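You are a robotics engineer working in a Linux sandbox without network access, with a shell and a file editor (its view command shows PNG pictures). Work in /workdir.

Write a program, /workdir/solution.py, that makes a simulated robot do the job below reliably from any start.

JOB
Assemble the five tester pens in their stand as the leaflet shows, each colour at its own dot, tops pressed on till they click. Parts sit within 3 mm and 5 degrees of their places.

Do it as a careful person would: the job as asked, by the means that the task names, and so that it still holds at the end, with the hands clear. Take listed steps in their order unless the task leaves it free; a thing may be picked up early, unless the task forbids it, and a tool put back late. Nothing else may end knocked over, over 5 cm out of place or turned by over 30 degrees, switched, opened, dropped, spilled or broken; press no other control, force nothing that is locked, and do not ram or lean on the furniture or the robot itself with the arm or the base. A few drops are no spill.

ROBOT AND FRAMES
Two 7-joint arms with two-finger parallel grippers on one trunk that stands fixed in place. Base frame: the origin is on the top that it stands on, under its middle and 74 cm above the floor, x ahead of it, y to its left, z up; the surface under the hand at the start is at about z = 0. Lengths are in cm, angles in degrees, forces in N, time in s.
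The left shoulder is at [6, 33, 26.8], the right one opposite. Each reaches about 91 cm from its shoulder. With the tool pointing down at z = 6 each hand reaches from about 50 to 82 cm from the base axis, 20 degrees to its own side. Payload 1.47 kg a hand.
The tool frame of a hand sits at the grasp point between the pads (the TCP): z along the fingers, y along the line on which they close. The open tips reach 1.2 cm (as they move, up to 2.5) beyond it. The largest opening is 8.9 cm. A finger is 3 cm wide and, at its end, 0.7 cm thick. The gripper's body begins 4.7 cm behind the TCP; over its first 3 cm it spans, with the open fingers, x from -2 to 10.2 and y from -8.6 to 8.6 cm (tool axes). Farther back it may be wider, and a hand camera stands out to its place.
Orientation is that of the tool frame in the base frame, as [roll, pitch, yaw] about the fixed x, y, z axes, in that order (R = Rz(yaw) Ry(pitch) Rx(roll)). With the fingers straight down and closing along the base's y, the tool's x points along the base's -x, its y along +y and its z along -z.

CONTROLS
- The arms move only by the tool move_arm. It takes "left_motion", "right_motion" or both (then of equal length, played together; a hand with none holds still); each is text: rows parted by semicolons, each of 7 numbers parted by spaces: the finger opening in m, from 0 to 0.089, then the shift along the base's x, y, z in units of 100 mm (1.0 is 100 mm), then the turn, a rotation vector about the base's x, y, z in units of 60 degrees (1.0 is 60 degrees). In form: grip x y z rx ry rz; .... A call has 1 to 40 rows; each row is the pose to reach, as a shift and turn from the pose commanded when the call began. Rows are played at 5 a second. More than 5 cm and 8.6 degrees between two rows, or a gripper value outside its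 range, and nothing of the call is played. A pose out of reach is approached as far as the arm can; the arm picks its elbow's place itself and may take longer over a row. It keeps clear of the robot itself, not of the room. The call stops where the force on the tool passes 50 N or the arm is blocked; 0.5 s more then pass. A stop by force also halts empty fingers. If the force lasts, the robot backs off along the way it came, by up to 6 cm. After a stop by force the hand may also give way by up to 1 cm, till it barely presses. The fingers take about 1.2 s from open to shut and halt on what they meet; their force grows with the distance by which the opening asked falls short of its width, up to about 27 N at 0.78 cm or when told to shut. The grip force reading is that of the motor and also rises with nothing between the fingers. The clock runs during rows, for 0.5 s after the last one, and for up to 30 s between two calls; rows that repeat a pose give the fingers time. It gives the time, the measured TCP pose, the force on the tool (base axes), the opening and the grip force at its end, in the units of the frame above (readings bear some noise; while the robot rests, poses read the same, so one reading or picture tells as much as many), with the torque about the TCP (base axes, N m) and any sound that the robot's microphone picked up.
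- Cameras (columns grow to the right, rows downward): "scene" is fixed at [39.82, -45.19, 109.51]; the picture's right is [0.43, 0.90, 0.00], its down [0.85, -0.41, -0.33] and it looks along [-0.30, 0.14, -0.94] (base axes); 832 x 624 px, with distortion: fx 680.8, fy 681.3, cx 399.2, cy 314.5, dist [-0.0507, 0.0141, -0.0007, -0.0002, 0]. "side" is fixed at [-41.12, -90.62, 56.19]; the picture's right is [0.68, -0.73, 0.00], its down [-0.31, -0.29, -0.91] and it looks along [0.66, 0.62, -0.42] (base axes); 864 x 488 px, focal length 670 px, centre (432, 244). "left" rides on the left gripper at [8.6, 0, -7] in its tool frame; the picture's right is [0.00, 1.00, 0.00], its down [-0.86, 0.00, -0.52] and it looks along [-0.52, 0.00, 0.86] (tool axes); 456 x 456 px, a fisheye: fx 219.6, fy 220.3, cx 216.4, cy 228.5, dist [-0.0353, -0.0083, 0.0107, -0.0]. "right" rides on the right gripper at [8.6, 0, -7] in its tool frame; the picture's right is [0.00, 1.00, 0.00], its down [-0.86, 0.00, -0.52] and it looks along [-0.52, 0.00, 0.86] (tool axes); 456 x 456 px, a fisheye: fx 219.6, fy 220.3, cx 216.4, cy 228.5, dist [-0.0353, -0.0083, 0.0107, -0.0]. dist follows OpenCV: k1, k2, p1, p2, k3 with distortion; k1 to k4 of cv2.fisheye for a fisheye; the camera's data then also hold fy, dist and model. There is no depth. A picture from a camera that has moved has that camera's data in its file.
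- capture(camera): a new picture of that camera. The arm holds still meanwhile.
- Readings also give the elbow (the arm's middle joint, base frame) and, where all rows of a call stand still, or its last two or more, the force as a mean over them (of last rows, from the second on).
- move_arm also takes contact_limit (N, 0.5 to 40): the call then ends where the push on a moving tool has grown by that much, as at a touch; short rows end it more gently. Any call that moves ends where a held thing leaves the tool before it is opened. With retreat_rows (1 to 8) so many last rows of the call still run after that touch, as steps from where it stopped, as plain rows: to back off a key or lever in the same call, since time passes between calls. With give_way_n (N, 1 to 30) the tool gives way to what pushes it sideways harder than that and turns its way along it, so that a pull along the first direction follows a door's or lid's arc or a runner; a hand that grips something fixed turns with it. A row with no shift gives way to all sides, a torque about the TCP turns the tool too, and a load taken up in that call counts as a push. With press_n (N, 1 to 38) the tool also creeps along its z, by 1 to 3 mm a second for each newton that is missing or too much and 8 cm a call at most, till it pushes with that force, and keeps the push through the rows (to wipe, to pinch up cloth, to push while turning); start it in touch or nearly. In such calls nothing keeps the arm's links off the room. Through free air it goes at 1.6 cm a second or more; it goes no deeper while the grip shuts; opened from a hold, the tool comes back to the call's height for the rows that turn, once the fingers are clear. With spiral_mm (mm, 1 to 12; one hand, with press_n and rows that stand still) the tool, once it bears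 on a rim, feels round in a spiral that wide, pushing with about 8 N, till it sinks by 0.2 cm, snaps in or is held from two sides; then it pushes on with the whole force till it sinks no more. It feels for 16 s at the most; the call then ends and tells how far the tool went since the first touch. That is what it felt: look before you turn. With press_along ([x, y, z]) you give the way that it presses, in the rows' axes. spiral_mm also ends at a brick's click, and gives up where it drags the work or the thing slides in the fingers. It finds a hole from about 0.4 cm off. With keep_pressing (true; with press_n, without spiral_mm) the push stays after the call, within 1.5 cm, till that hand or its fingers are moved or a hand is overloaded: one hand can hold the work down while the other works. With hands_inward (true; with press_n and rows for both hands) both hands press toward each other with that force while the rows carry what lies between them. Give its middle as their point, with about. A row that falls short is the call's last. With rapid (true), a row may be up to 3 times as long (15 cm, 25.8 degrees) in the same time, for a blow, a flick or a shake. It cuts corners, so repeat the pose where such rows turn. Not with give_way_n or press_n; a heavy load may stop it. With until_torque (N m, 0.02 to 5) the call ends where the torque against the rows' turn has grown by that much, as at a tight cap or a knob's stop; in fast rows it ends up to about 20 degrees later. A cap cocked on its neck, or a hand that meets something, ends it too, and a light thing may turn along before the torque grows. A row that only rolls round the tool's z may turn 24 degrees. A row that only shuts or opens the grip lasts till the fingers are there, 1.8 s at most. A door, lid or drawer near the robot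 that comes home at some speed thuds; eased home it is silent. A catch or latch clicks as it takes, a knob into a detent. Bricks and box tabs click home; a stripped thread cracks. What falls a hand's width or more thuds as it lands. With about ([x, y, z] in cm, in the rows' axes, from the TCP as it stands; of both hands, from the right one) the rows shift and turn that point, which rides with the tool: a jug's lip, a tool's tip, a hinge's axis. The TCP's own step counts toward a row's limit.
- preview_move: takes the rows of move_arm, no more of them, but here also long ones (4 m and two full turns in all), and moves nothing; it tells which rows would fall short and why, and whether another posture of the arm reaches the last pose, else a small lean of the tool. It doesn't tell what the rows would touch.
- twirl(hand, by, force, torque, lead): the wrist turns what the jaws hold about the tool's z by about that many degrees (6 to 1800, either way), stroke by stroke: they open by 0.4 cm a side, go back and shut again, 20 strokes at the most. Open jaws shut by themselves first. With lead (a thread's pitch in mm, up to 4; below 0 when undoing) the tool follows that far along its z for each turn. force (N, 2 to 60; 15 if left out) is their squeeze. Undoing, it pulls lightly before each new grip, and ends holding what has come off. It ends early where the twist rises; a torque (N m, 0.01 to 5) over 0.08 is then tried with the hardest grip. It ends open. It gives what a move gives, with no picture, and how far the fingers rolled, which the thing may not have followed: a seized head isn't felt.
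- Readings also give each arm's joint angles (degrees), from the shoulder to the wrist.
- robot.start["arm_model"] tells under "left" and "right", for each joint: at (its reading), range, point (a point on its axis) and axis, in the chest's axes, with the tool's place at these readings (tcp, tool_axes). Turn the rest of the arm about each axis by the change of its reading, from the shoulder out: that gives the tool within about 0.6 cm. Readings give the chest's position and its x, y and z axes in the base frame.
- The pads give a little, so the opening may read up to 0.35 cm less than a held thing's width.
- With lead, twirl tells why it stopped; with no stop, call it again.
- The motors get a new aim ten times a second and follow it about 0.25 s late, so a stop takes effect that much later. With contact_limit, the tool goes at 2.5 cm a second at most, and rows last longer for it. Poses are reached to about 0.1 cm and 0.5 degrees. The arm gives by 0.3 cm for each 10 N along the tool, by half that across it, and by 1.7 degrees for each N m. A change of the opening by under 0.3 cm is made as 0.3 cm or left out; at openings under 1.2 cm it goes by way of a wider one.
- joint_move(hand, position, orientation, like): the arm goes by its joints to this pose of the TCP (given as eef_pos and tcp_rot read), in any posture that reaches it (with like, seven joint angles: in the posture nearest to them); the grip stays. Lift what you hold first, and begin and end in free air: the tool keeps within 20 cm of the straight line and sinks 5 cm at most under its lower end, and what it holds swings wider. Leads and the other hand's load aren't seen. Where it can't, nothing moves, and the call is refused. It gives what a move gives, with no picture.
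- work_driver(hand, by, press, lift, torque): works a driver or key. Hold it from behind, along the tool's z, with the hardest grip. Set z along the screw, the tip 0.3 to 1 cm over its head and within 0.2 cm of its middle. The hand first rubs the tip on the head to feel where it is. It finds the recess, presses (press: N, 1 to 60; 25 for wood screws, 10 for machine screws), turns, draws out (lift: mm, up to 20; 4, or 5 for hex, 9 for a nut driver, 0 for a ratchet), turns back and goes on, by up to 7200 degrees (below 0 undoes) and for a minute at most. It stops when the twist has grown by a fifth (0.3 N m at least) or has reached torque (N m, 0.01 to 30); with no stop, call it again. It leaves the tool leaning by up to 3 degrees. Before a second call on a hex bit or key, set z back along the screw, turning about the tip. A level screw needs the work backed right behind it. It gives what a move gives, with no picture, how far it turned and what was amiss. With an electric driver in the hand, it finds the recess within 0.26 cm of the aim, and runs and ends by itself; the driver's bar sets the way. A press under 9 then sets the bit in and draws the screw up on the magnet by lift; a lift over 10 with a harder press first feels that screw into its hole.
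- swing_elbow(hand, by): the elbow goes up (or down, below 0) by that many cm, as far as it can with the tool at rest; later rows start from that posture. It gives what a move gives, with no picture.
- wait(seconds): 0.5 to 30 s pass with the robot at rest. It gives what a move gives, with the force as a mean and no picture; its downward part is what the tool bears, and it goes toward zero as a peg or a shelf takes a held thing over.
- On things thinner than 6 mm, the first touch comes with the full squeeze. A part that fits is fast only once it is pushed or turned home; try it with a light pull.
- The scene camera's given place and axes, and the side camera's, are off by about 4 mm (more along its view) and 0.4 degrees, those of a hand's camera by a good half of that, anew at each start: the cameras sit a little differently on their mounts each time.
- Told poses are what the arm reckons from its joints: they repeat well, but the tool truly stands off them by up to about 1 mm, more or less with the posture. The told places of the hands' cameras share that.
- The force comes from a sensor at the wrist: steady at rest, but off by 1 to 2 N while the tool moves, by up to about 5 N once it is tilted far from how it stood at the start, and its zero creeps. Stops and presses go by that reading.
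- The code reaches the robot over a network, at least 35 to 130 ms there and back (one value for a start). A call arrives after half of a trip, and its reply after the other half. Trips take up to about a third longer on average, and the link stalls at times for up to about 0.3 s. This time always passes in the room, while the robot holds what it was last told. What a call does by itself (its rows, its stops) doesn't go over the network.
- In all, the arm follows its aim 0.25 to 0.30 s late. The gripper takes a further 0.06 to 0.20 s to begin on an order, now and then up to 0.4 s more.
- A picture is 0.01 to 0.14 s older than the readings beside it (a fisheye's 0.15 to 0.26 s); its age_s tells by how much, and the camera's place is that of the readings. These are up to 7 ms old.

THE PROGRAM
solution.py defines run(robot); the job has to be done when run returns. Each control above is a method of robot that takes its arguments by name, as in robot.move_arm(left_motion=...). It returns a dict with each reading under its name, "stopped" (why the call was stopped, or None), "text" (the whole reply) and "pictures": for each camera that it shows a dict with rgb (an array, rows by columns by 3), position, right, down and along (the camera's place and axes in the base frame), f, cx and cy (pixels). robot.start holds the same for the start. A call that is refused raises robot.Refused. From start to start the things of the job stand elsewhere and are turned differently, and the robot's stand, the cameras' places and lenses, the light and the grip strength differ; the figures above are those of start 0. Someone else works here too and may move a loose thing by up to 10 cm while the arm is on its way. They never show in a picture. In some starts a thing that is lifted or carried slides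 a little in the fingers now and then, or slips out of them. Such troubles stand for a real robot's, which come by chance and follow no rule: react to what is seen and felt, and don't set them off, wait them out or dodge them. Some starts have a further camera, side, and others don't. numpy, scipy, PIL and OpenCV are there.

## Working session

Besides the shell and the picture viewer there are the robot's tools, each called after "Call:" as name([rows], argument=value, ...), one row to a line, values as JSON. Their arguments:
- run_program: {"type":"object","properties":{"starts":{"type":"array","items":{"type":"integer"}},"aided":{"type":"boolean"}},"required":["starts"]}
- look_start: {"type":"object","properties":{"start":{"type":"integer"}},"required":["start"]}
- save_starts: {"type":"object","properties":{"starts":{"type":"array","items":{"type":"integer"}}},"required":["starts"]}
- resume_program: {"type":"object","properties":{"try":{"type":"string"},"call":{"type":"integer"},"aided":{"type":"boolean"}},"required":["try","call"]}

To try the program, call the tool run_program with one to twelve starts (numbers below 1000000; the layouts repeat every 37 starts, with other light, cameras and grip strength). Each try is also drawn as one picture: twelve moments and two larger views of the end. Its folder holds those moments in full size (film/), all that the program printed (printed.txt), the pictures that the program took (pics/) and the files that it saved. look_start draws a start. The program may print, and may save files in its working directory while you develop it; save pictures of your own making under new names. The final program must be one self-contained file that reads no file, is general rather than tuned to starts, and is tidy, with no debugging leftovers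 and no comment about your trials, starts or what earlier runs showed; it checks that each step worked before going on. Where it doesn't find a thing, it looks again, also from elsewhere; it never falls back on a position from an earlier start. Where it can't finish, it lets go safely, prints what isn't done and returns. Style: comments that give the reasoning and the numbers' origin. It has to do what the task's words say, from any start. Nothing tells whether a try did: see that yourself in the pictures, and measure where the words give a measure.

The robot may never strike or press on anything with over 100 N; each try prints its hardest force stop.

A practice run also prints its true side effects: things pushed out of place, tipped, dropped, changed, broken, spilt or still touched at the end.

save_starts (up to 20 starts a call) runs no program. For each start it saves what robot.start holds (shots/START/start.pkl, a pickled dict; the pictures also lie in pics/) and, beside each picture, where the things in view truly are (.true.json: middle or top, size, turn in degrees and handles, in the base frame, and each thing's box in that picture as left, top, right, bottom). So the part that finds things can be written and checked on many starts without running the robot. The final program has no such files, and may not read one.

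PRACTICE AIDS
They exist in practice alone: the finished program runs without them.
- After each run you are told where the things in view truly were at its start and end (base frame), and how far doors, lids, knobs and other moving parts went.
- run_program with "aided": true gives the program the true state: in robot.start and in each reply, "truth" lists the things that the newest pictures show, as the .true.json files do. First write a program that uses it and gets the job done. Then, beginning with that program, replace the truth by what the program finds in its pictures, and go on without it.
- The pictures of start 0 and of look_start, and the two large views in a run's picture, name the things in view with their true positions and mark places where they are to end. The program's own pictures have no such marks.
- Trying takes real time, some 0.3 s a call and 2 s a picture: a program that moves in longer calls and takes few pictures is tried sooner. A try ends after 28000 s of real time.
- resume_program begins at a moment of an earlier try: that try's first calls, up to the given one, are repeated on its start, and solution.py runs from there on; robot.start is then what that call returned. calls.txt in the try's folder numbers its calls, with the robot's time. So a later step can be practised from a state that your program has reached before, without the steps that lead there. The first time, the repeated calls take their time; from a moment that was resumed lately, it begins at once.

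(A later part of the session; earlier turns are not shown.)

```bash
cd /workdir; cat src/00_head.py src/50_holds.py
```

```text
"""Assembles five tester pens in their stand: all barrels, then all refills, then all tops, each colour at its dot.

Everything is found with the hand cameras, which are first calibrated on the stand's holes and dots; parts are matched
as coloured cylinders. Models of the arms and fingers give each part a hold from which the same hand can stand it in
its place, and one that lies in a corner is first lifted or pushed into the open. Openings are found by feel, tops are
pressed until their click is heard, and the pens are then looked over and stood straight. After a step that fails the
hands are cleared, the part is looked for again and another hold is tried.

Lengths are in cm, angles in degrees and forces in N, in the base frame unless said otherwise.
"""
import collections
import functools
import itertools

import cv2
import numpy as np
from scipy.optimize import least_squares
from scipy.spatial.transform import Rotation
# ---------------------------------------------------------------- ways to hold a part

# Holds with the pads on the part's sides, from which it can be fitted. The fingers lean from square to its axis
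# (0 degrees) toward its upper end (90); their leading corner lies `along` the axis and `depth` past it. A lying
# part has to be stood up, and a lean near 45 shares that quarter turn between taking and fitting.
# Each row: lean, along, depth, cost (how much less sure it is than the best).
SQUARE = {('barrel', False): ((40, 6.9, 1.1, 0), (35, 6.5, 1.0, 0.1), (30, 7.3, 1.0, 0.1), (40, 11.3, 1.2, 0.5),
                              (40, 7.0, 0.48, 2), (25, 7.4, 0.48, 2), (10, 7.7, 0.48, 2)),
          ('barrel', True): ((90, 9.6, 1.5, 0), (70, 10.0, 1.1, 0.5), (50, 10.6, 1.1, 1)),
          ('refill', False): ((30, 10.2, 0.22, 0), (22, 10.4, 0.22, 0.2), (0, 11.5, 0.22, 0)),
          ('refill', True): ((90, 9.1, 1.5, 0), (70, 9.5, 1.0, 0.7), (50, 9.9, 0.9, 1.5)),
          ('top', False): ((30, 2.5, 0.55, 0), (38, 2.3, 0.55, 0.2), (45, 2.3, 0.55, 0.5), (22, 2.8, 0.55, 0.2),
                           (0, 3.9, 0.55, 0.3)),
          ('top', True): ((90, 1.4, 1.5, 0), (75, 1.9, 1.1, 0.5), (60, 2.4, 1.1, 1))}
# Gaps below the first figure rule a pose out; the second covers what seeing and moving are commonly off by.
LEAST_GAP, GOOD_GAP = 0.12, 0.4
# Among lying parts the fingers come down to 0.1 cm over the floor. Leaning ones need less room there.
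FLOOR_GAP = 0.1
LEANS = np.outer((1, -1), (0.1, 10, 18, 25, 32, 40)).ravel()


class Hold:
    """A tool pose at a part, with the opening to come with and the one at which the fingers should meet it.
    Holds of one `style` have the part in the same place in the hand."""

    def __init__(self, part, position, R, opening, width, cost, style=None):
        self.part, self.position, self.R = part, position, R
        self.opening, self.width, self.cost, self.style = opening, width, cost, style

    held = property(lambda self: self.gripped(self.part.in_tool(self.position, self.R), self.width))

    @staticmethod
    def gripped(part, width):
        """The pads centre a part (tool frame) and, unless they hold it from end to end, turn it square to them."""
        axis = part.axis if width > 2 else unit(part.axis * [1, 0, 1])
        return part.placed(part.centre * [1, 0, 1] - axis * part.length / 2, axis)

    def following(self, part):
        """The same hold on the part as it is seen to lie now."""
        swing = turn(UP, bearing(part.axis) - bearing(self.part.axis))
        position = part.centre + swing @ (self.position - self.part.centre)
        return Hold(part, position, swing @ self.R, self.opening, self.width, self.cost, self.style)

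    def resembles(self, other):
        """Within 1.5 cm and 25 degrees."""
        return np.linalg.norm(self.position - other.position) < 1.5 and np.sum(self.R * other.R) > 2.81


def square_holds(part):
    width = 2 * part.radius
    if part.upright:
        normals = [unit(np.cross(part.axis, heading(a))) for a in range(0, 360, 15)]
    else:
        normals = [unit(UP - part.axis * part.axis[2])]
    holds = []
    for (lean, along, depth, cost), flip in itertools.product(SQUARE[part.kind, part.upright], (1, -1)):
        c, s = np.cos(np.radians(lean)), np.sin(np.radians(lean))
        for normal in normals:
            R = tool_axes(-c * normal - s * part.axis, flip * (c * part.axis - s * normal))
            position = part.at(along) - depth * normal - R @ [1.5 * flip, 0, finger_reach(width)]
            holds.append(Hold(part, position, R, width + 1.0, width, cost, (lean, along, flip)))
    return holds


def on_corner(corner, yaw, lean, opening):
    """Tool poses with the fingers' low corners about these points, leaning by `lean` toward the heading `yaw`.
    A negative lean does the same with the hand turned half round."""
    side = np.where(np.signbit(lean), -1, 1)[:, None]
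    c, s = np.cos(np.radians(lean))[:, None], np.abs(np.sin(np.radians(lean)))[:, None]
    z, x = -c * UP - s * heading(yaw), side * (c * heading(yaw) - s * UP)
    return corner - 1.5 * side * x - finger_reach(opening)[:, None] * z, np.stack([x, np.cross(z, x), z], -1)


def on_pad(along, lean, height):
    """How far inside a leaning pad's edges a point lies, at this height over its low corner and this far along
    the way it leans."""
    lean = np.radians(np.abs(lean))
    return np.minimum(along + np.minimum(height / np.tan(lean), 3 * np.cos(lean)), height * np.tan(lean) - along)


def loose_holds(part):
    """Holds that are only good for lifting a lying part out of a corner. The fingers may close at any slant to
    its axis: it then turns between the pads until they meet its sides, or it is held from end to end."""
    yaw, lean, middle = (v.ravel() for v in np.meshgrid(np.arange(0, 360, 5), LEANS, np.arange(-3, 1, 0.1)))
    along, across = heading(yaw) @ part.outline().T + middle[:, None], heading(yaw + 90) @ part.outline().T
    slant = np.degrees(np.arcsin(np.abs(heading(yaw + 90) @ part.axis).clip(0, 1)))
    depth = part.radius - FLOOR_GAP
    inside, centred = on_pad(along, lean[:, None], depth), on_pad(middle, lean, depth)
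    # Its middle should meet the pads, the more so the more it has to turn. At a steep slant both far corners must too.
    corners = np.minimum(*(np.where(v > v.max(1, keepdims=True) - 0.12, inside, -1).max(1) for v in (across, -across)))
    margin = np.where(slant > 40, np.minimum(corners, centred), centred + 0.5 - slant / 45)
    passed = on_pad(along, lean[:, None], 2 * depth) > -0.3
    low, high = np.where(passed, across, 0).min(1), np.where(passed, across, 0).max(1)
    width = np.minimum(np.where(slant > 70, high - low, 2 * part.radius), WIDEST)
    corner = part.centre + heading(yaw + 90) * (low + high)[:, None] / 2 - heading(yaw) * middle[:, None] - depth * UP
    position, R = on_corner(corner, yaw, lean, width)
    # The pads' front edge should also be 0.4 cm past its axis, or it may be squeezed out.
    bite = depth * np.cos(np.radians(lean)) + middle * np.sin(np.radians(np.abs(lean)))
    cost = (np.abs(lean) / 40 + np.minimum(slant / 45, 0.3 + (90 - slant) / 30) + 3 * np.maximum(0, 0.9 - margin)
            + 8 * np.maximum(0, 0.42 - bite) + 4 * (margin < 0.3))
    return [Hold(part, position[k], R[k], high[k] - low[k] + 0.7, width[k], cost[k], (yaw[k] // 30, lean[k]))
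            for k in np.nonzero((margin > -0.2) & (high - low + 0.7 < WIDEST))[0]]


def pad_pushes(point, way, depth):
    """Tool poses that push along the way with one finger's pad, whose low corner is `depth` under the point.
    The other finger goes ahead: beyond what is pushed or, with the hand tilted back, over it."""
    holds = []
    for (opening, tilt), side in itertools.product(((8.5, 14), (5.0, 24), (8.5, 0), (5.5, 0), (5.5, -20)), (90, -90)):
        lean, middle = (v.ravel() for v in np.meshgrid(LEANS, np.arange(-3, 1, 0.15)))
        yaw, lifted = np.full(len(lean), bearing(way) + side), turn(np.cross(way, UP), tilt)
        position, R = on_corner(unit(way) * opening / 2, yaw, lean, np.full(len(lean), opening))
        corner = point - heading(yaw) * middle[:, None] + (0.7 * np.sin(np.radians(max(tilt, 0))) - depth) * UP
        margin = on_pad(middle, lean, depth)
        cost = np.abs(lean) / 40 + abs(tilt) / 30 + 2 * np.maximum(0, 1.2 - margin)
        holds += [Hold(None, corner[k] + lifted @ position[k], lifted @ R[k], opening, opening, cost[k],
                       (opening, tilt, side, lean[k])) for k in np.nonzero(margin > 0.2)[0]]
    return holds


def edge_pushes(point, way, depth):
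    """Tool poses that push with the narrow side of the shut fingers. A part slips off that more easily than off a pad,
    but the hand is slimmer this way and can tilt aside, to pass between the pens and the leaflet."""
    holds, lean = [], np.array([0.1, -0.1, 18, -18])
    position, R = on_corner(0, np.full(4, bearing(way)), lean, np.zeros(4))
    for tilt, aside, k in itertools.product((0, 12, -12, 19, -19, 26, -26), np.arange(-2, 3) * 0.4, range(4)):
        corner = point + aside * np.cross(UP, unit(way)) + (0.7 * np.sin(np.radians(abs(tilt))) - depth) * UP
        tilted, cost = turn(way, tilt), abs(lean[k]) / 40 + abs(tilt) / 30 + 2 * abs(aside)
        holds.append(Hold(None, corner + tilted @ position[k], tilted @ R[k], 0, 0, cost, (tilt, lean[k])))
    return holds


def gripper_gaps(positions, R, openings, widths, solids):
    """The least gap from the gripper to the solids, as it comes down from above and closes, for each pose."""
    finger = np.vstack([FINGER_POINTS, KNUCKLE_BALLS])
    tips = finger[finger[:, 2] == 0]
    palm = PALM_BALLS + [0, 0, 0, 0.4]
    gaps, live = np.full(len(R), 9.0), np.arange(len(R))
    for shape, opening, rise in ((tips, openings, 0), (tips, widths, 0), (palm, None, 0), (finger, openings, 0),
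                                 (finger, widths, 0), (finger, openings, 1.5), (finger, openings, 4), (palm, None, 4)):
        if not len(live):
            break
        balls = shape if opening is None else both_fingers(shape, opening[live])
        points = placed(balls, positions[live] + rise * UP, R[live])
        middle = points.mean((0, 1))
        span = np.linalg.norm(points - middle, axis=-1).max() + balls[..., 3].max()
        near = [solid for solid in solids if solid.distance(middle) < span + 1]
        gaps[live] = np.minimum(gaps[live], clearance(near, points, balls[..., 3]))
        live = live[gaps[live] > LEAST_GAP]
    return gaps


def clear_holds(holds, solids, shifts=(0,)):
    """Those of the holds that keep clear of the solids at each of the shifts, the narrow ones at a higher cost,
    best first."""
    if not holds:
        return []
    positions, *rest = (np.array([getattr(hold, name) for hold in holds])
                        for name in ('position', 'R', 'opening', 'width'))
    gaps = np.min([gripper_gaps(positions + shift, *rest, solids + FEET + MAST) for shift in shifts], 0)
    for hold, gap in zip(holds, gaps):
        hold.cost += 8 * max(0, GOOD_GAP - gap) + 0.5 * max(0, 1 - gap)
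    return sorted((hold for hold, gap in zip(holds, gaps) if gap > LEAST_GAP), key=lambda hold: hold.cost)


def by_style(holds):
    styles = {}
    for hold in holds:
        styles.setdefault(hold.style, []).append(hold)
    return list(styles.values())


def standing_holds(held, tip, width):
    """Tool poses that stand the held part (tool frame) upright with its tip there, one for each 6 degrees."""
    part = held.placed(tip, UP)
    own = tool_axes(held.axis, [0, 1, 0])
    turns = [tool_axes(UP, heading(a)) @ own.T for a in range(0, 360, 6)]
    return [Hold(part, tip - R @ held.tip, R, width + 0.8, width, 0) for R in turns]


def lying_holds(held, R, kit, spot, width):
    """Tool poses that lay the held part flat on the spot, tilted as by R, one for each 15 degrees. A part that was
    taken loosely may sit 1.3 cm off along its axis, so it is better if both its ends have that much room."""
    holds = []
    for yaw in range(0, 360, 15):
        part, turned = kit.lying(*held.key, spot, yaw), turn(UP, yaw - bearing(R @ held.axis)) @ R
        cost = 3 * max(0, 0.5 - clearance(kit.walls, part.at(np.array([-1.3, part.length + 1.3])), 0))
        if abs(part.axis[2]) < 0.05:
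            holds.append(Hold(part, part.centre - turned @ held.centre, turned, width + 1.0, width, cost, (*spot, yaw)))
    return holds
```

```bash
cd /workdir; cat src/80_handling.py
```

```text
# ---------------------------------------------------------------- reaching, taking and moving parts

HOVER = 8.0
# How far each part's tip is taken past its rim: a barrel until its shoulder meets the hole's edge, a refill until
# the fingers are 0.5 cm over the barrel, a top by the length of its spigot.
DEPTH = {'barrel': 1.8, 'refill': 8.6, 'top': 0.8}
# The cost of a place from which a part can't be fitted. Some chance is added, so that it doesn't come to lie at
# the same one over and over.
NO_PROSPECT = 25


class Option(collections.namedtuple('Option', 'cost hand hold q')):
    """A hand's posture above a hold."""

    @property
    def effort(self):
        """The cost with the way there, and with the other arm's way to its rest."""
        return self.cost + np.linalg.norm(self.q - self.hand.q) / 150 + 1.5 * (not self.hand.other.parked)


def easiest(options):
    return min(options, key=lambda option: option.effort, default=None)


class Handling(Bench):
    """`aimed` are the holds gone to in the present step, and `shunned` those of steps that failed. `prospects` keeps
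    for the present step what it would cost to fit a part from each place that it might be laid at."""

    def __init__(self, robot):
        super().__init__(robot)
        self.aimed, self.shunned, self.prospects, self.taken = [], [], {}, None
        self.laid_out, self.slides = set(), 0

    def options(self, hands, holds, rise, solids, way=None):
        """The postures from which a hand can come down by `rise` to one of the holds, and go on along the way."""
        found, shifts = [], [rise * UP, np.zeros(3)] + ([] if way is None else [way])
        for hand in hands if holds else ():
            positions, R = np.array([hold.position + shifts for hold in holds]), np.array([hold.R for hold in holds])
            q, cost = hand.postures(positions, R, PALM_BALLS, solids, seeds=np.clip(200 // len(holds), 8, 40))
            cost += [[hold.cost + 1.5 * sum(map(hold.resembles, self.shunned))] for hold in holds]
            found += [Option(cost[i, j], hand, holds[i], q[i, j]) for i, j in zip(*np.nonzero(np.isfinite(cost)))]
        return found

    def visit(self, option, what):
        """Brings the option's hand above its hold."""
        if option is None:
            raise Trouble('no hand gets to the ' + what)
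        _, hand, hold, q = option
        self.aimed.append(hold)
        if not hand.held:
            hand.set_opening(hold.opening)
        self.go(hand, q)
        self.check_grip(hand)
        return hand, hold

    def fittings(self, hand, held, width):
        """The options for bringing the held part to full depth in its place."""
        kind, colour = held.key
        solids = self.obstacles(held.key, *self.fitted.intersection(pen(colour)))
        holds = standing_holds(held, self.kit.hole(colour) + (RIM[kind] - DEPTH[kind]) * UP, width)
        return self.options([hand], clear_holds(holds, solids), DEPTH[kind] + 5, solids)

    def placing(self, hand, held, R, width):
        """The best option for laying the held part on a free spot, or None. It may end a little off, so spots away
        from walls are better, and what counts most is that it can be taken for fitting as it then lies."""
        handiest, best = [], None
        for spot in self.kit.spots():
            holds = lying_holds(held, R, self.kit, spot, width)
            if holds and set(self.loose_near(spot, held.length + 2)) <= {held.key}:
                solids = self.around(holds[0].part, held.key)
                narrow = max(0, 5 - clearance(self.kit.walls, (spot + UP)[None], 0))
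                options = [option._replace(cost=option.cost + narrow)
                           for option in self.options([hand], clear_holds(holds, solids), HOVER, solids)]
                handiest += filter(None, (easiest(o for o in options if o.hold is hold) for hold in holds))
        for option in sorted(handiest, key=lambda option: option.effort):
            # A prospect of 4 is good enough to stop looking.
            if best and option.effort + 4 > best.effort:
                break
            part, place = option.hold.part, option.hold.style
            if place not in self.prospects:
                then = self.plan(part, square_holds(part), self.on_to_stand)
                self.prospects[place] = then.cost if then else NO_PROSPECT + hand.random.uniform(0, 4)
            best = easiest(filter(None, (best, option._replace(cost=option.cost + self.prospects[place]))))
        return best

    def on_to_stand(self, starts):
        """Adds to options that hold a part alike what it costs to go on and fit it."""
        hand, hold, q = starts[0].hand, starts[0].hold, np.array([start.q for start in starts])
        onward = np.min([np.full(len(q), np.inf)] + [end.cost + np.linalg.norm(q - end.q, axis=1) / 150
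                                                     for end in self.fittings(hand, hold.held, hold.width)], 0)
        return [start._replace(cost=start.cost + more) for start, more in zip(starts, onward)]

    def on_to_spot(self, starts):
        """The easiest of the options if its part can be laid down, and dearer if that leads no further."""
        start = easiest(starts)
        end = self.placing(start.hand, start.hold.held, start.hold.R, start.hold.width)
        return [start._replace(cost=start.cost + 12 * (end.cost > NO_PROSPECT))] if end else []

    def plan(self, part, holds, onward, bound=np.inf):
        """The best option for taking the part and going onward with it at an effort below the bound, or None."""
        solids, best = self.around(part, part.key), None
        hands = sorted(self.hands, key=lambda hand: hand.parked)
        for hand, group in itertools.product(hands, by_style(clear_holds(holds, solids))):
            bound = best.effort if best else bound
            if Option(group[0].cost, hand, None, hand.q).effort < bound:
                starts = [start for start in self.options([hand], group[:24], HOVER, solids) if start.effort < bound]
                best = easiest(start for start in starts and onward(starts) if start.effort < bound) or best
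        return best

    def lower(self, hand, hold, short=0.25):
        """Comes down to within `short` of the hold, the last 2 cm slowly and ready to stop at a touch."""
        hand.reach(hold.position + 2 * UP, hold.R, contact_limit=6)
        hand.aim(np.zeros(3), hold.position + 2 * UP)
        hand.shift(hold.position - hand.position, step=0.4, contact_limit=4)
        if hand.position[2] > hold.position[2] + short:
            raise Trouble('the fingers met something on their way down')

    def take(self, option, loosely=False):
        """Takes and lifts the option's part. It is looked at once more first, as it may have been moved meanwhile;
        after two setbacks it has been inspected from elsewhere, and that counts for more."""
        hand, hold = self.visit(option, option.hold.part.name)
        part = self.glance(hand, hold.part) or self.setbacks[hold.part.key] >= 2 and hold.part
        if not part:
            raise Trouble('the %s is not where it was' % hold.part.name)
        self.taken = hold = hold.following(part)
        self.unsure.update(set(self.loose_near(part.centre, 5)) if part.kind == 'top' else ())
        self.lower(hand, hold)
        if part.kind == 'refill' and not part.upright:
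            # It is so thin that the fingertips have to touch what it lies on.
            hand.shift(-0.2 * UP, step=0.05, contact_limit=1.5)
        held = part.in_tool(hand.position, hand.R)
        # The full squeeze comes at 0.78 cm under the part's width.
        hand.set_opening(0 if loosely else max(hold.width - 0.9, 0))
        least, most = (0.3, part.length + 0.4) if loosely else (hold.width - 0.35, hold.width + 0.3)
        if not least < hand.width < most:
            width = hand.width
            hand.set_opening(hold.opening)
            raise Trouble('the fingers closed to %.1f cm on the %s' % (width, part.name))
        hand.grip, hand.heard = (0.55 if loosely else hand.width), ''
        del self.parts[part.key]
        # A move ends early if the part turns between the pads.
        lifted = hand.position + HOVER * UP
        for _ in range(3):
            if not hand.shift(lifted - hand.position)['stopped']:
                break
        hand.held = hold.gripped(held, hand.width)
        self.check_grip(hand)

    def check_grip(self, hand):
        if hand.held and hand.width < hand.grip - 0.25:
            part, hand.held = hand.load, None
            self.last_seen[part.key] = part.centre
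            self.unsure.update(self.loose_near(part.centre, 8))
            raise Trouble('the %s slipped from the fingers' % part.name)

    def let_go(self, hand, part, opening, rise):
        hand.set_opening(opening)
        hand.held, self.parts[part.key] = None, part
        hand.shift(rise * UP)

    def set_down(self, option):
        """Lowers the held part to the option's hold until it touches, and leaves it there."""
        hand, hold = self.visit(option, 'place for the part that it holds')
        hand.reach(hold.position + 5 * UP, hold.R, contact_limit=6)
        hand.aim(np.zeros(3), hold.position + 5 * UP)
        hand.shift(hold.position - 0.1 * UP - hand.position, step=0.3, contact_limit=2.5)
        self.unsure.add(hold.part.key)
        self.let_go(hand, hold.part, max(hold.opening, hand.width + 0.6), HOVER)

    def put_back(self, hand):
        self.set_down(easiest(self.options([hand], [self.taken], HOVER, self.around(self.taken.part))))

    def lay_down(self, hand):
        self.set_down(self.placing(hand, hand.held, self.taken.R, hand.width))

    def move_out(self, key, bound):
        """Lifts a lying part out of a corner and lays it where it can be taken properly."""
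        part = self.parts[key]
        option = not part.upright and self.plan(part, loose_holds(part), self.on_to_spot, bound)
        if option:
            self.take(option, loosely=True)
            self.lay_down(option.hand)
            self.laid_out.add(key)
        return bool(option)

    def pushes(self, holds, way, solids, staying):
        """The options for these pushes: clear of all solids at first, and of those `staying` along the way."""
        holds = clear_holds(clear_holds(holds, solids), staying, np.outer((0.33, 0.67, 1), way))
        return self.options(self.hands, [group[0] for group in by_style(holds)], HOVER, solids, way)

    def push(self, option, way, force):
        """Gives how far the hand got."""
        hand, hold = self.visit(option, 'place to push at')
        self.lower(hand, hold)
        hand.shift(way, step=0.3, contact_limit=force)
        gone = (hand.position - hold.position) @ unit(way)
        # Arm and fingers have given way by about 0.05 cm for each newton, and have to come free before they rise.
        hand.shift(-(0.1 + 0.05 * force) * unit(way))
        hand.reach(hand.position + HOVER * UP, hand.R, contact_limit=8)
        return gone

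    def sweep(self, key, poses):
        """Pushes parts that lie too close to each other and to the walls toward a place with room for the fingers,
        1 cm beyond one's ends and 2.8 cm to its sides. It goes 6 cm at a time, since they turn and roll on the way."""
        keys, steps, ways = self.loose_near(self.parts[key].centre, 7), np.arange(2, 24, 0.5), {}
        parts = [self.parts[key] for key in keys]
        # Beside the pens and the robot it is the palm that needs room, 1.7 and 3 cm more than the fingers.
        pens = self.kit.stand.box(-STAND[2] * UP, STAND + [3.4, -2, 0])
        for last, direction in itertools.product(parts, heading(self.kit.board.yaw + np.arange(4) * 90)):
            ahead = [part for part in parts if (part.centre - last.centre) @ direction > -0.5
                     and abs(np.cross(part.centre - last.centre, direction)[2]) < 2.8]
            cores = np.array([part.at(np.linspace(1.8, part.length - 1.8, 4)) for part in ahead])
            cores = cores + np.multiply.outer(steps, direction)[:, None, None]
            room = clearance(self.kit.walls + FEET, cores, 0)
            blocked = (room < [part.radius - 0.25 for part in ahead]).any(1)
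            room = np.min([room, clearance([pens], cores, 0), clearance(MAST + FEET, cores, 3)], 0)
            cost = 0.15 * steps + 4 * np.maximum(0, 2.8 - room.max(1)) + 99 * np.cumsum(blocked)
            if cost.min() < 6:
                way = direction * (min(steps[cost.argmin()], 6) + GOOD_GAP)
                # A top on end only slides unless it is pushed well above its middle.
                point = last.at(last.length / 2 + last.upright)
                point -= direction * (max(last.radius, *last.outline() @ -direction) + GOOD_GAP)
                option = easiest(self.pushes(poses(point, way, last.radius - FLOOR_GAP), way, self.around(last),
                                             self.around(last, *(part.key for part in ahead))))
                if option:
                    ways[option.effort + 3 * cost.min()] = option, way, ahead
        if not ways:
            return False
        option, way, ahead = ways[min(ways)]
        self.unsure.update(keys)
        gone = self.push(option, way, 4)
        for part in ahead:
            self.parts[part.key] = part.placed(part.tip + unit(way) * max(gone - GOOD_GAP, 0), part.axis)
        if gone < 1.5:
            raise Trouble('the parts jammed')
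        return True

    def slide_board(self, key, within, pushes):
        """Close to its own feet the robot can hardly bring its hands down. A part on the board within so many cm
        of one is brought out by pushing the board away at the refills' block, unless that has been done so often.
        The board may end 5 cm out of place, so each push is kept short enough to leave it within 4.5 cm."""
        centre, block = self.parts[key].centre, self.kit.wood[1]
        outward = min(((centre - foot.centre) * [1, 1, 0] for foot in FEET), key=np.linalg.norm)
        if self.slides >= pushes or np.linalg.norm(outward) > within or self.kit.plate.distance(centre) > 1:
            return False
        staying = [self.kit.holder] + self.room + [solid for key in self.fitted for solid in self.parts[key].solids()]
        moved = self.kit.board.origin - self.board_home
        for direction in sorted(heading(self.kit.board.yaw + np.array([0, 90, -90])), key=lambda d: -d @ outward)[:2]:
            far = np.sqrt(max(4.5 ** 2 - np.cross(moved, direction)[2] ** 2, 0)) - moved @ direction
            way = direction * (min(far, 4) + 0.6)
            point = block.centre + (block.half[2] - 0.8) * UP
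            point -= direction * (np.abs(direction @ block.axes) @ block.half + 0.6)
            option = far > 1 and easiest(self.pushes(pad_pushes(point, way, 0.8), way, self.obstacles(), staying))
            if option:
                self.doubtful, self.slides = True, self.slides + 1
                self.push(option, way, 15)
                return True
        return False
```

```bash
cd /workdir; cat src/85_job.py src/90_run.py
```

```text
# ---------------------------------------------------------------- the job

# Where to feel next for an opening that was missed, in steps along the pads (x) and across them (y). The pads centre
# a part across themselves, so most of the doubt lies along them.
PROBES = ((0, 0), (1, 0), (-1, 0), (0.5, 0.85), (-0.5, -0.85), (-0.5, 0.85), (0.5, -0.85), (2, 0), (-2, 0),
          (1.5, 0.85), (-1.5, -0.85), (-1.5, 0.85), (1.5, -0.85), (0, 1.7), (0, -1.7), (3, 0), (-3, 0))
PROBE_STEP = {'barrel': 0.5, 'refill': 0.4, 'top': 0.28}
# Where the fingertips close on a pen without and with its top: the height over the stand, and its width there.
# That is 0.9 cm down from the edge; any deeper, the thick part of a finger would meet a leaning neighbour.
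UPPER_END = {'barrel': (6.5, 1.16), 'top': (8.5, 1.3)}
# A part counts as proud from about half the height by which it can stick: a barrel 2.4 cm, a top 0.8 cm.
PROUD = {'barrel': 1.2, 'top': 0.45}
# A part is given up after so many failed steps, or after so many looks that found it sitting wrong.
PATIENCE, CHECKS = 8, 5


class Job(Handling):
    def __init__(self, robot):
        super().__init__(robot)
        self.clicked, self.confirmed, self.checks = set(), set(), collections.Counter()

    def feel(self, hand, rim, depth, step):
        """Lowers the held part from over the rim. Gives how deep its tip got and whether it touched anything."""
        hand.aim(hand.held.tip, rim + 0.6 * UP)
        reply = hand.shift(-(depth + 0.6) * UP, step=step, contact_limit=2.5)
        self.check_grip(hand)
        return rim[2] - hand.load.tip[2], bool(reply['stopped'])

    def press(self, hand, key, forces):
        """Presses down with rising force until the part clicks home. A top takes about 14 N."""
        for force in forces:
            if 'snap' not in hand.heard:
                hand.shift(np.zeros(3), rest=8, press_n=force, press_along=[0, 0, -1])
        if 'snap' in hand.heard:
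            self.clicked.add(key)
        # This takes the load off the arm, which has also given way sideways under it.
        hand.shift(0.6 * UP)

    def insert(self, hand):
        """Feels for the opening and takes the held part into it."""
        kind, colour = key = hand.held.key
        across = unit(hand.R[:, 1] * [1, 1, 0])
        steps = PROBE_STEP[kind] * np.array([np.cross(UP, across), across])
        for probe in PROBES:
            rim = self.kit.hole(colour) + RIM[kind] * UP + probe @ steps
            if kind == 'barrel':
                if self.feel(hand, rim, DEPTH[kind], 0.4)[0] > 0.9:
                    return
            elif kind == 'refill':
                # Beside the barrel the refill would come down on the stand, 7.4 cm below the rim.
                if self.feel(hand, rim, DEPTH[kind], 0.4)[0] > 8:
                    return
            else:
                depth, touched = self.feel(hand, rim, DEPTH[kind] + 0.6, 0.1)
                if touched and depth > 0.35:
                    self.press(hand, key, (15, 19))
                    # A top that slides between the pads is pushed home later. One that bears the force without
                    # a click is askew, or beside a leaning barrel with its shoulder on the rim.
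                    if key in self.clicked or rim[2] - hand.load.tip[2] > depth + 0.2:
                        return
                    break
            hand.shift((rim[2] + 0.6 - hand.load.tip[2]) * UP, step=1.5)
        self.upright.discard(colour)
        raise Trouble('the %s found no way in' % hand.held.name)

    def carry(self, hand, width):
        """Brings the held part over its place, and gives the tool's pose for it at full depth."""
        return self.visit(easiest(self.fittings(hand, hand.held, width)), 'stand with the ' + hand.held.name)[1]

    def fit(self, key, bound):
        """Takes the part and puts it in its place, unless no hold leads there at an effort below the bound."""
        kind, part = key[0], self.parts[key]
        option = self.plan(part, square_holds(part), self.on_to_stand, bound)
        if not option:
            return False
        hand, width = option.hand, option.hold.width
        self.take(option)
        goal = self.carry(hand, width)
        if not self.unmoved(self.stand_in(hand.look())):
            self.find_stand_again([hand])
            goal = self.carry(hand, width)
        hand.reach(goal.position + (DEPTH[kind] + 0.6) * UP, goal.R, contact_limit=6)
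        self.insert(hand)
        if kind == 'barrel':
            # Its shoulder catches on the hole's edge while it is gripped; it slides home between loosened pads.
            hand.set_opening(width + 0.3)
        self.let_go(hand, self.kit.fitted(*key), width + 0.8, 7)
        self.fitted.add(key)
        self.unsure.discard(key)
        if kind == 'refill':
            # It hardly shows through the barrel; the depth that it was felt to reach has to do.
            self.confirmed.add(key)
        elif kind == 'top' and key not in self.clicked:
            self.confirm(key)
        return True

    def confirm(self, key):
        """Looks whether all fitted parts of this one's kind sit right. One that stands proud or hasn't clicked is
        pushed home. A pen is stood straight if its top seems off by half of the 0.3 cm allowed; a little more is
        put down to the camera each time that this has been done. Little shows of a barrel in its hole, so where
        the pictures don't tell, the fingers feel for it."""
        keys = [other for other in PARTS if other[0] == key[0] and other in self.fitted]
        self.checks.update(set(keys) - self.confirmed)
        views, top = self.pen_views(), key[0] == 'top'
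        if len(views) < 2:
            self.find_stand_again()
            raise Trouble('the pens do not show plainly')
        self.confirmed.difference_update(keys)
        for key, offset in [(key, self.off_seat(key, views)) for key in keys]:
            proud = offset is not None and (offset[2] > PROUD[key[0]] or top and key not in self.clicked)
            askew = offset is None or top and (proud or np.hypot(*offset[:2]) > 0.11 + 0.04 * self.checks[key])
            if proud:
                self.push_home(key)
            if askew:
                self.straighten(key)
            if not (askew if top else proud):
                self.confirmed.add(key)
        return True

    def from_above(self, colour, height, sides, opening):
        """Brings a hand over a pen, for its fingertips to come straight down to that height over the stand."""
        position = self.kit.hole(colour) + (height + finger_reach(opening)) * UP
        holds = [Hold(None, position, tool_axes(-UP, side), opening, opening, 0) for side in sides]
        return self.visit(easiest(self.options(self.hands, holds, 5, self.obstacles(*pen(colour)))), colour + ' pen')

    def push_home(self, key):
        """Presses a part into its seat with the shut fingertips, for when it stuck or slid between the pads."""
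        kind, colour = key
        hand, hold = self.from_above(colour, SEAT[kind] + SHAPES[kind][-1][1] + 2.5, heading(np.arange(4) * 90), 0)
        hand.heard = ''
        self.lower(hand, hold)
        if hand.shift(-2.8 * UP, step=0.2, contact_limit=2.5)['stopped']:
            self.press(hand, key, (16, 22) if kind == 'top' else (5,))
        hand.shift(5 * UP)

    def straighten(self, key):
        """A barrel may lean by 5 degrees in its hole, 0.8 cm at the rim, and is too clear to see which way.
        Closing the fingers on its rim or its top, across the row and then along it, stands it up."""
        kind, colour = key
        height, width = UPPER_END[kind]
        for side in self.kit.stand.axes.T[1::-1]:
            hand, hold = self.from_above(colour, height, (side, -side), width + 2.1)
            self.lower(hand, hold, short=0.55)
            hand.set_opening(width - 0.4)
            found = hand.width > width - 0.25
            hand.set_opening(width + 1)
            hand.shift(5 * UP)
            if not found:
                if not self.find_stand_again():
                    for record in (self.fitted, self.confirmed, self.clicked):
                        record.discard(key)
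                    del self.parts[key]
                    self.last_seen.pop(key, None)
                self.upright.discard(colour)
                raise Trouble('the fingers missed the %s %s' % key[::-1])
        self.upright.add(colour)
        return True

    def recover(self):
        """Gets the hands clear and empty. What a hand holds goes back where it was or else to a free spot; for a top
        that lay, perhaps propped on something, the free spot is better."""
        for hand in self.hands:
            if hand.position[2] < 20:
                hand.shift(min(20 - hand.position[2], HOVER) * UP, contact_limit=8)
            lay = hand.held and hand.held.kind == 'top' and not self.taken.part.upright
            for release in ((self.lay_down, self.put_back) if lay else (self.put_back, self.lay_down)) * 2:
                try:
                    self.check_grip(hand)
                    if hand.held:
                        release(hand)
                except Trouble as trouble:
                    print('Setback:', trouble)

    def pending(self):
        """The parts to fit, or else to check, next: all barrels, then all refills, then all tops, as the leaflet
        has it. The row is filled from its right end, where the barrels' holds leave the least choice."""
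        colours = self.kit.order[::-1]
        for kind in SHAPES:
            keys = [(kind, colour) for colour in colours]
            unchecked = self.fitted - self.confirmed if kind in UPPER_END else ()
            todo = ([key for key in keys if key not in self.fitted and self.setbacks[key] < PATIENCE]
                    or [key for key in keys if key in unchecked and self.checks[key] < CHECKS])
            if todo:
                return sorted(todo, key=lambda key: int(self.setbacks[key]))
            colours = [key[1] for key in keys if key in self.fitted]
        return []

    def steps(self, todo):
        """What could be done next, in order of preference. Parts that can be taken as they lie go first, which
        makes room for the rest."""
        if todo[0] in self.fitted:
            yield self.confirm, todo[0]
        if self.doubtful:
            yield lambda key: self.review() or True, todo[0]
        for key in sorted(todo[::-1], key=lambda key: int(self.setbacks[key])):
            if key[0] != 'barrel' and key[1] not in self.upright:
                yield lambda key: self.straighten(('barrel', key[1])), key
        for key in todo:
            if key in self.unsure or key not in self.parts:
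                yield lambda key: self.inspect(key) or True, key
        sure_fit, any_fit, sure_move, any_move = (functools.partial(step, bound=bound)
                                                  for step in (self.fit, self.move_out) for bound in (9, 30))
        pad_sweep, edge_sweep = (functools.partial(self.sweep, poses=poses) for poses in (pad_pushes, edge_pushes))
        near, far = (functools.partial(self.slide_board, within=cm, pushes=n) for cm, n in ((15, 1), (24, 3)))
        # Tops lie about at the start, and other parts after a mishap; only these stand to gain from being moved first.
        # Each part makes its pen taller, so it waits while another one lies at the foot of that pen.
        awkward = [key for key in todo if key not in self.laid_out
                   and (key[0] == 'top' or self.setbacks[key] >= 1 and not self.parts[key].upright)]
        ready = [key for key in todo if set(todo).intersection(self.loose_near(self.kit.hole(key[1]), 7)) <= {key}]
        # The pictures don't tell which way up a top on end stands, so it is pushed over before it is taken.
        standing = [key for key in todo if self.kit.on_end(self.parts[key])]
        for step, keys in ((pad_sweep, standing), (edge_sweep, standing),
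                           (any_fit, [key for key in ready if key not in awkward]), (sure_fit, ready),
                           (sure_move, awkward), (near, awkward), (pad_sweep, awkward), (any_fit, ready),
                           (any_move, awkward), (edge_sweep, awkward), (far, awkward),
                           (any_fit, todo), (any_move, todo), (far, todo)):
            yield from ((step, key) for key in keys)

    def advance(self, todo):
        for step, key in self.steps(todo):
            self.aimed, self.prospects = [], {}
            try:
                if step(key):
                    self.setbacks[key] += 0.25 * (key not in self.fitted and bool(self.aimed))
                    return
            except Trouble as trouble:
                print('Setback:', trouble)
                self.setbacks[key] += 1
                self.shunned += self.aimed
                self.unsure.add(key)
                self.laid_out.discard(key)
                self.recover()
                return
        self.setbacks.update(todo * 2)
        self.unsure.update(todo)

    def work(self):
        for _ in range(3):
            try:
                self.survey()
            except Trouble as trouble:
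                print('Setback:', trouble)
            else:
                while self.pending():
                    self.advance(self.pending())
                return

    def leave(self):
        """Opens the fingers low over the table if a part could not be set down, and draws both arms back."""
        for hand in self.hands:
            if hand.held:
                hand.shift(-min(hand.position[2], 24) * UP, step=0.7, contact_limit=2.5)
                self.let_go(hand, hand.load, hand.width + 1, HOVER)
            if not hand.parked:
                hand.travel(Hand.REST, self.obstacles())
def run(robot):
    job = Job(robot)
    for stage in (job.work, job.leave):
        try:
            stage()
        except Exception as trouble:  # Whatever went wrong, the hands still have to let go and draw back.
            print('Stopped:', trouble)
    missing = ['%s %s' % key[::-1] for key in PARTS if key not in job.confirmed]
    print('Not known to sit right: ' + ', '.join(missing) if missing else 'All five pens are assembled.')
```

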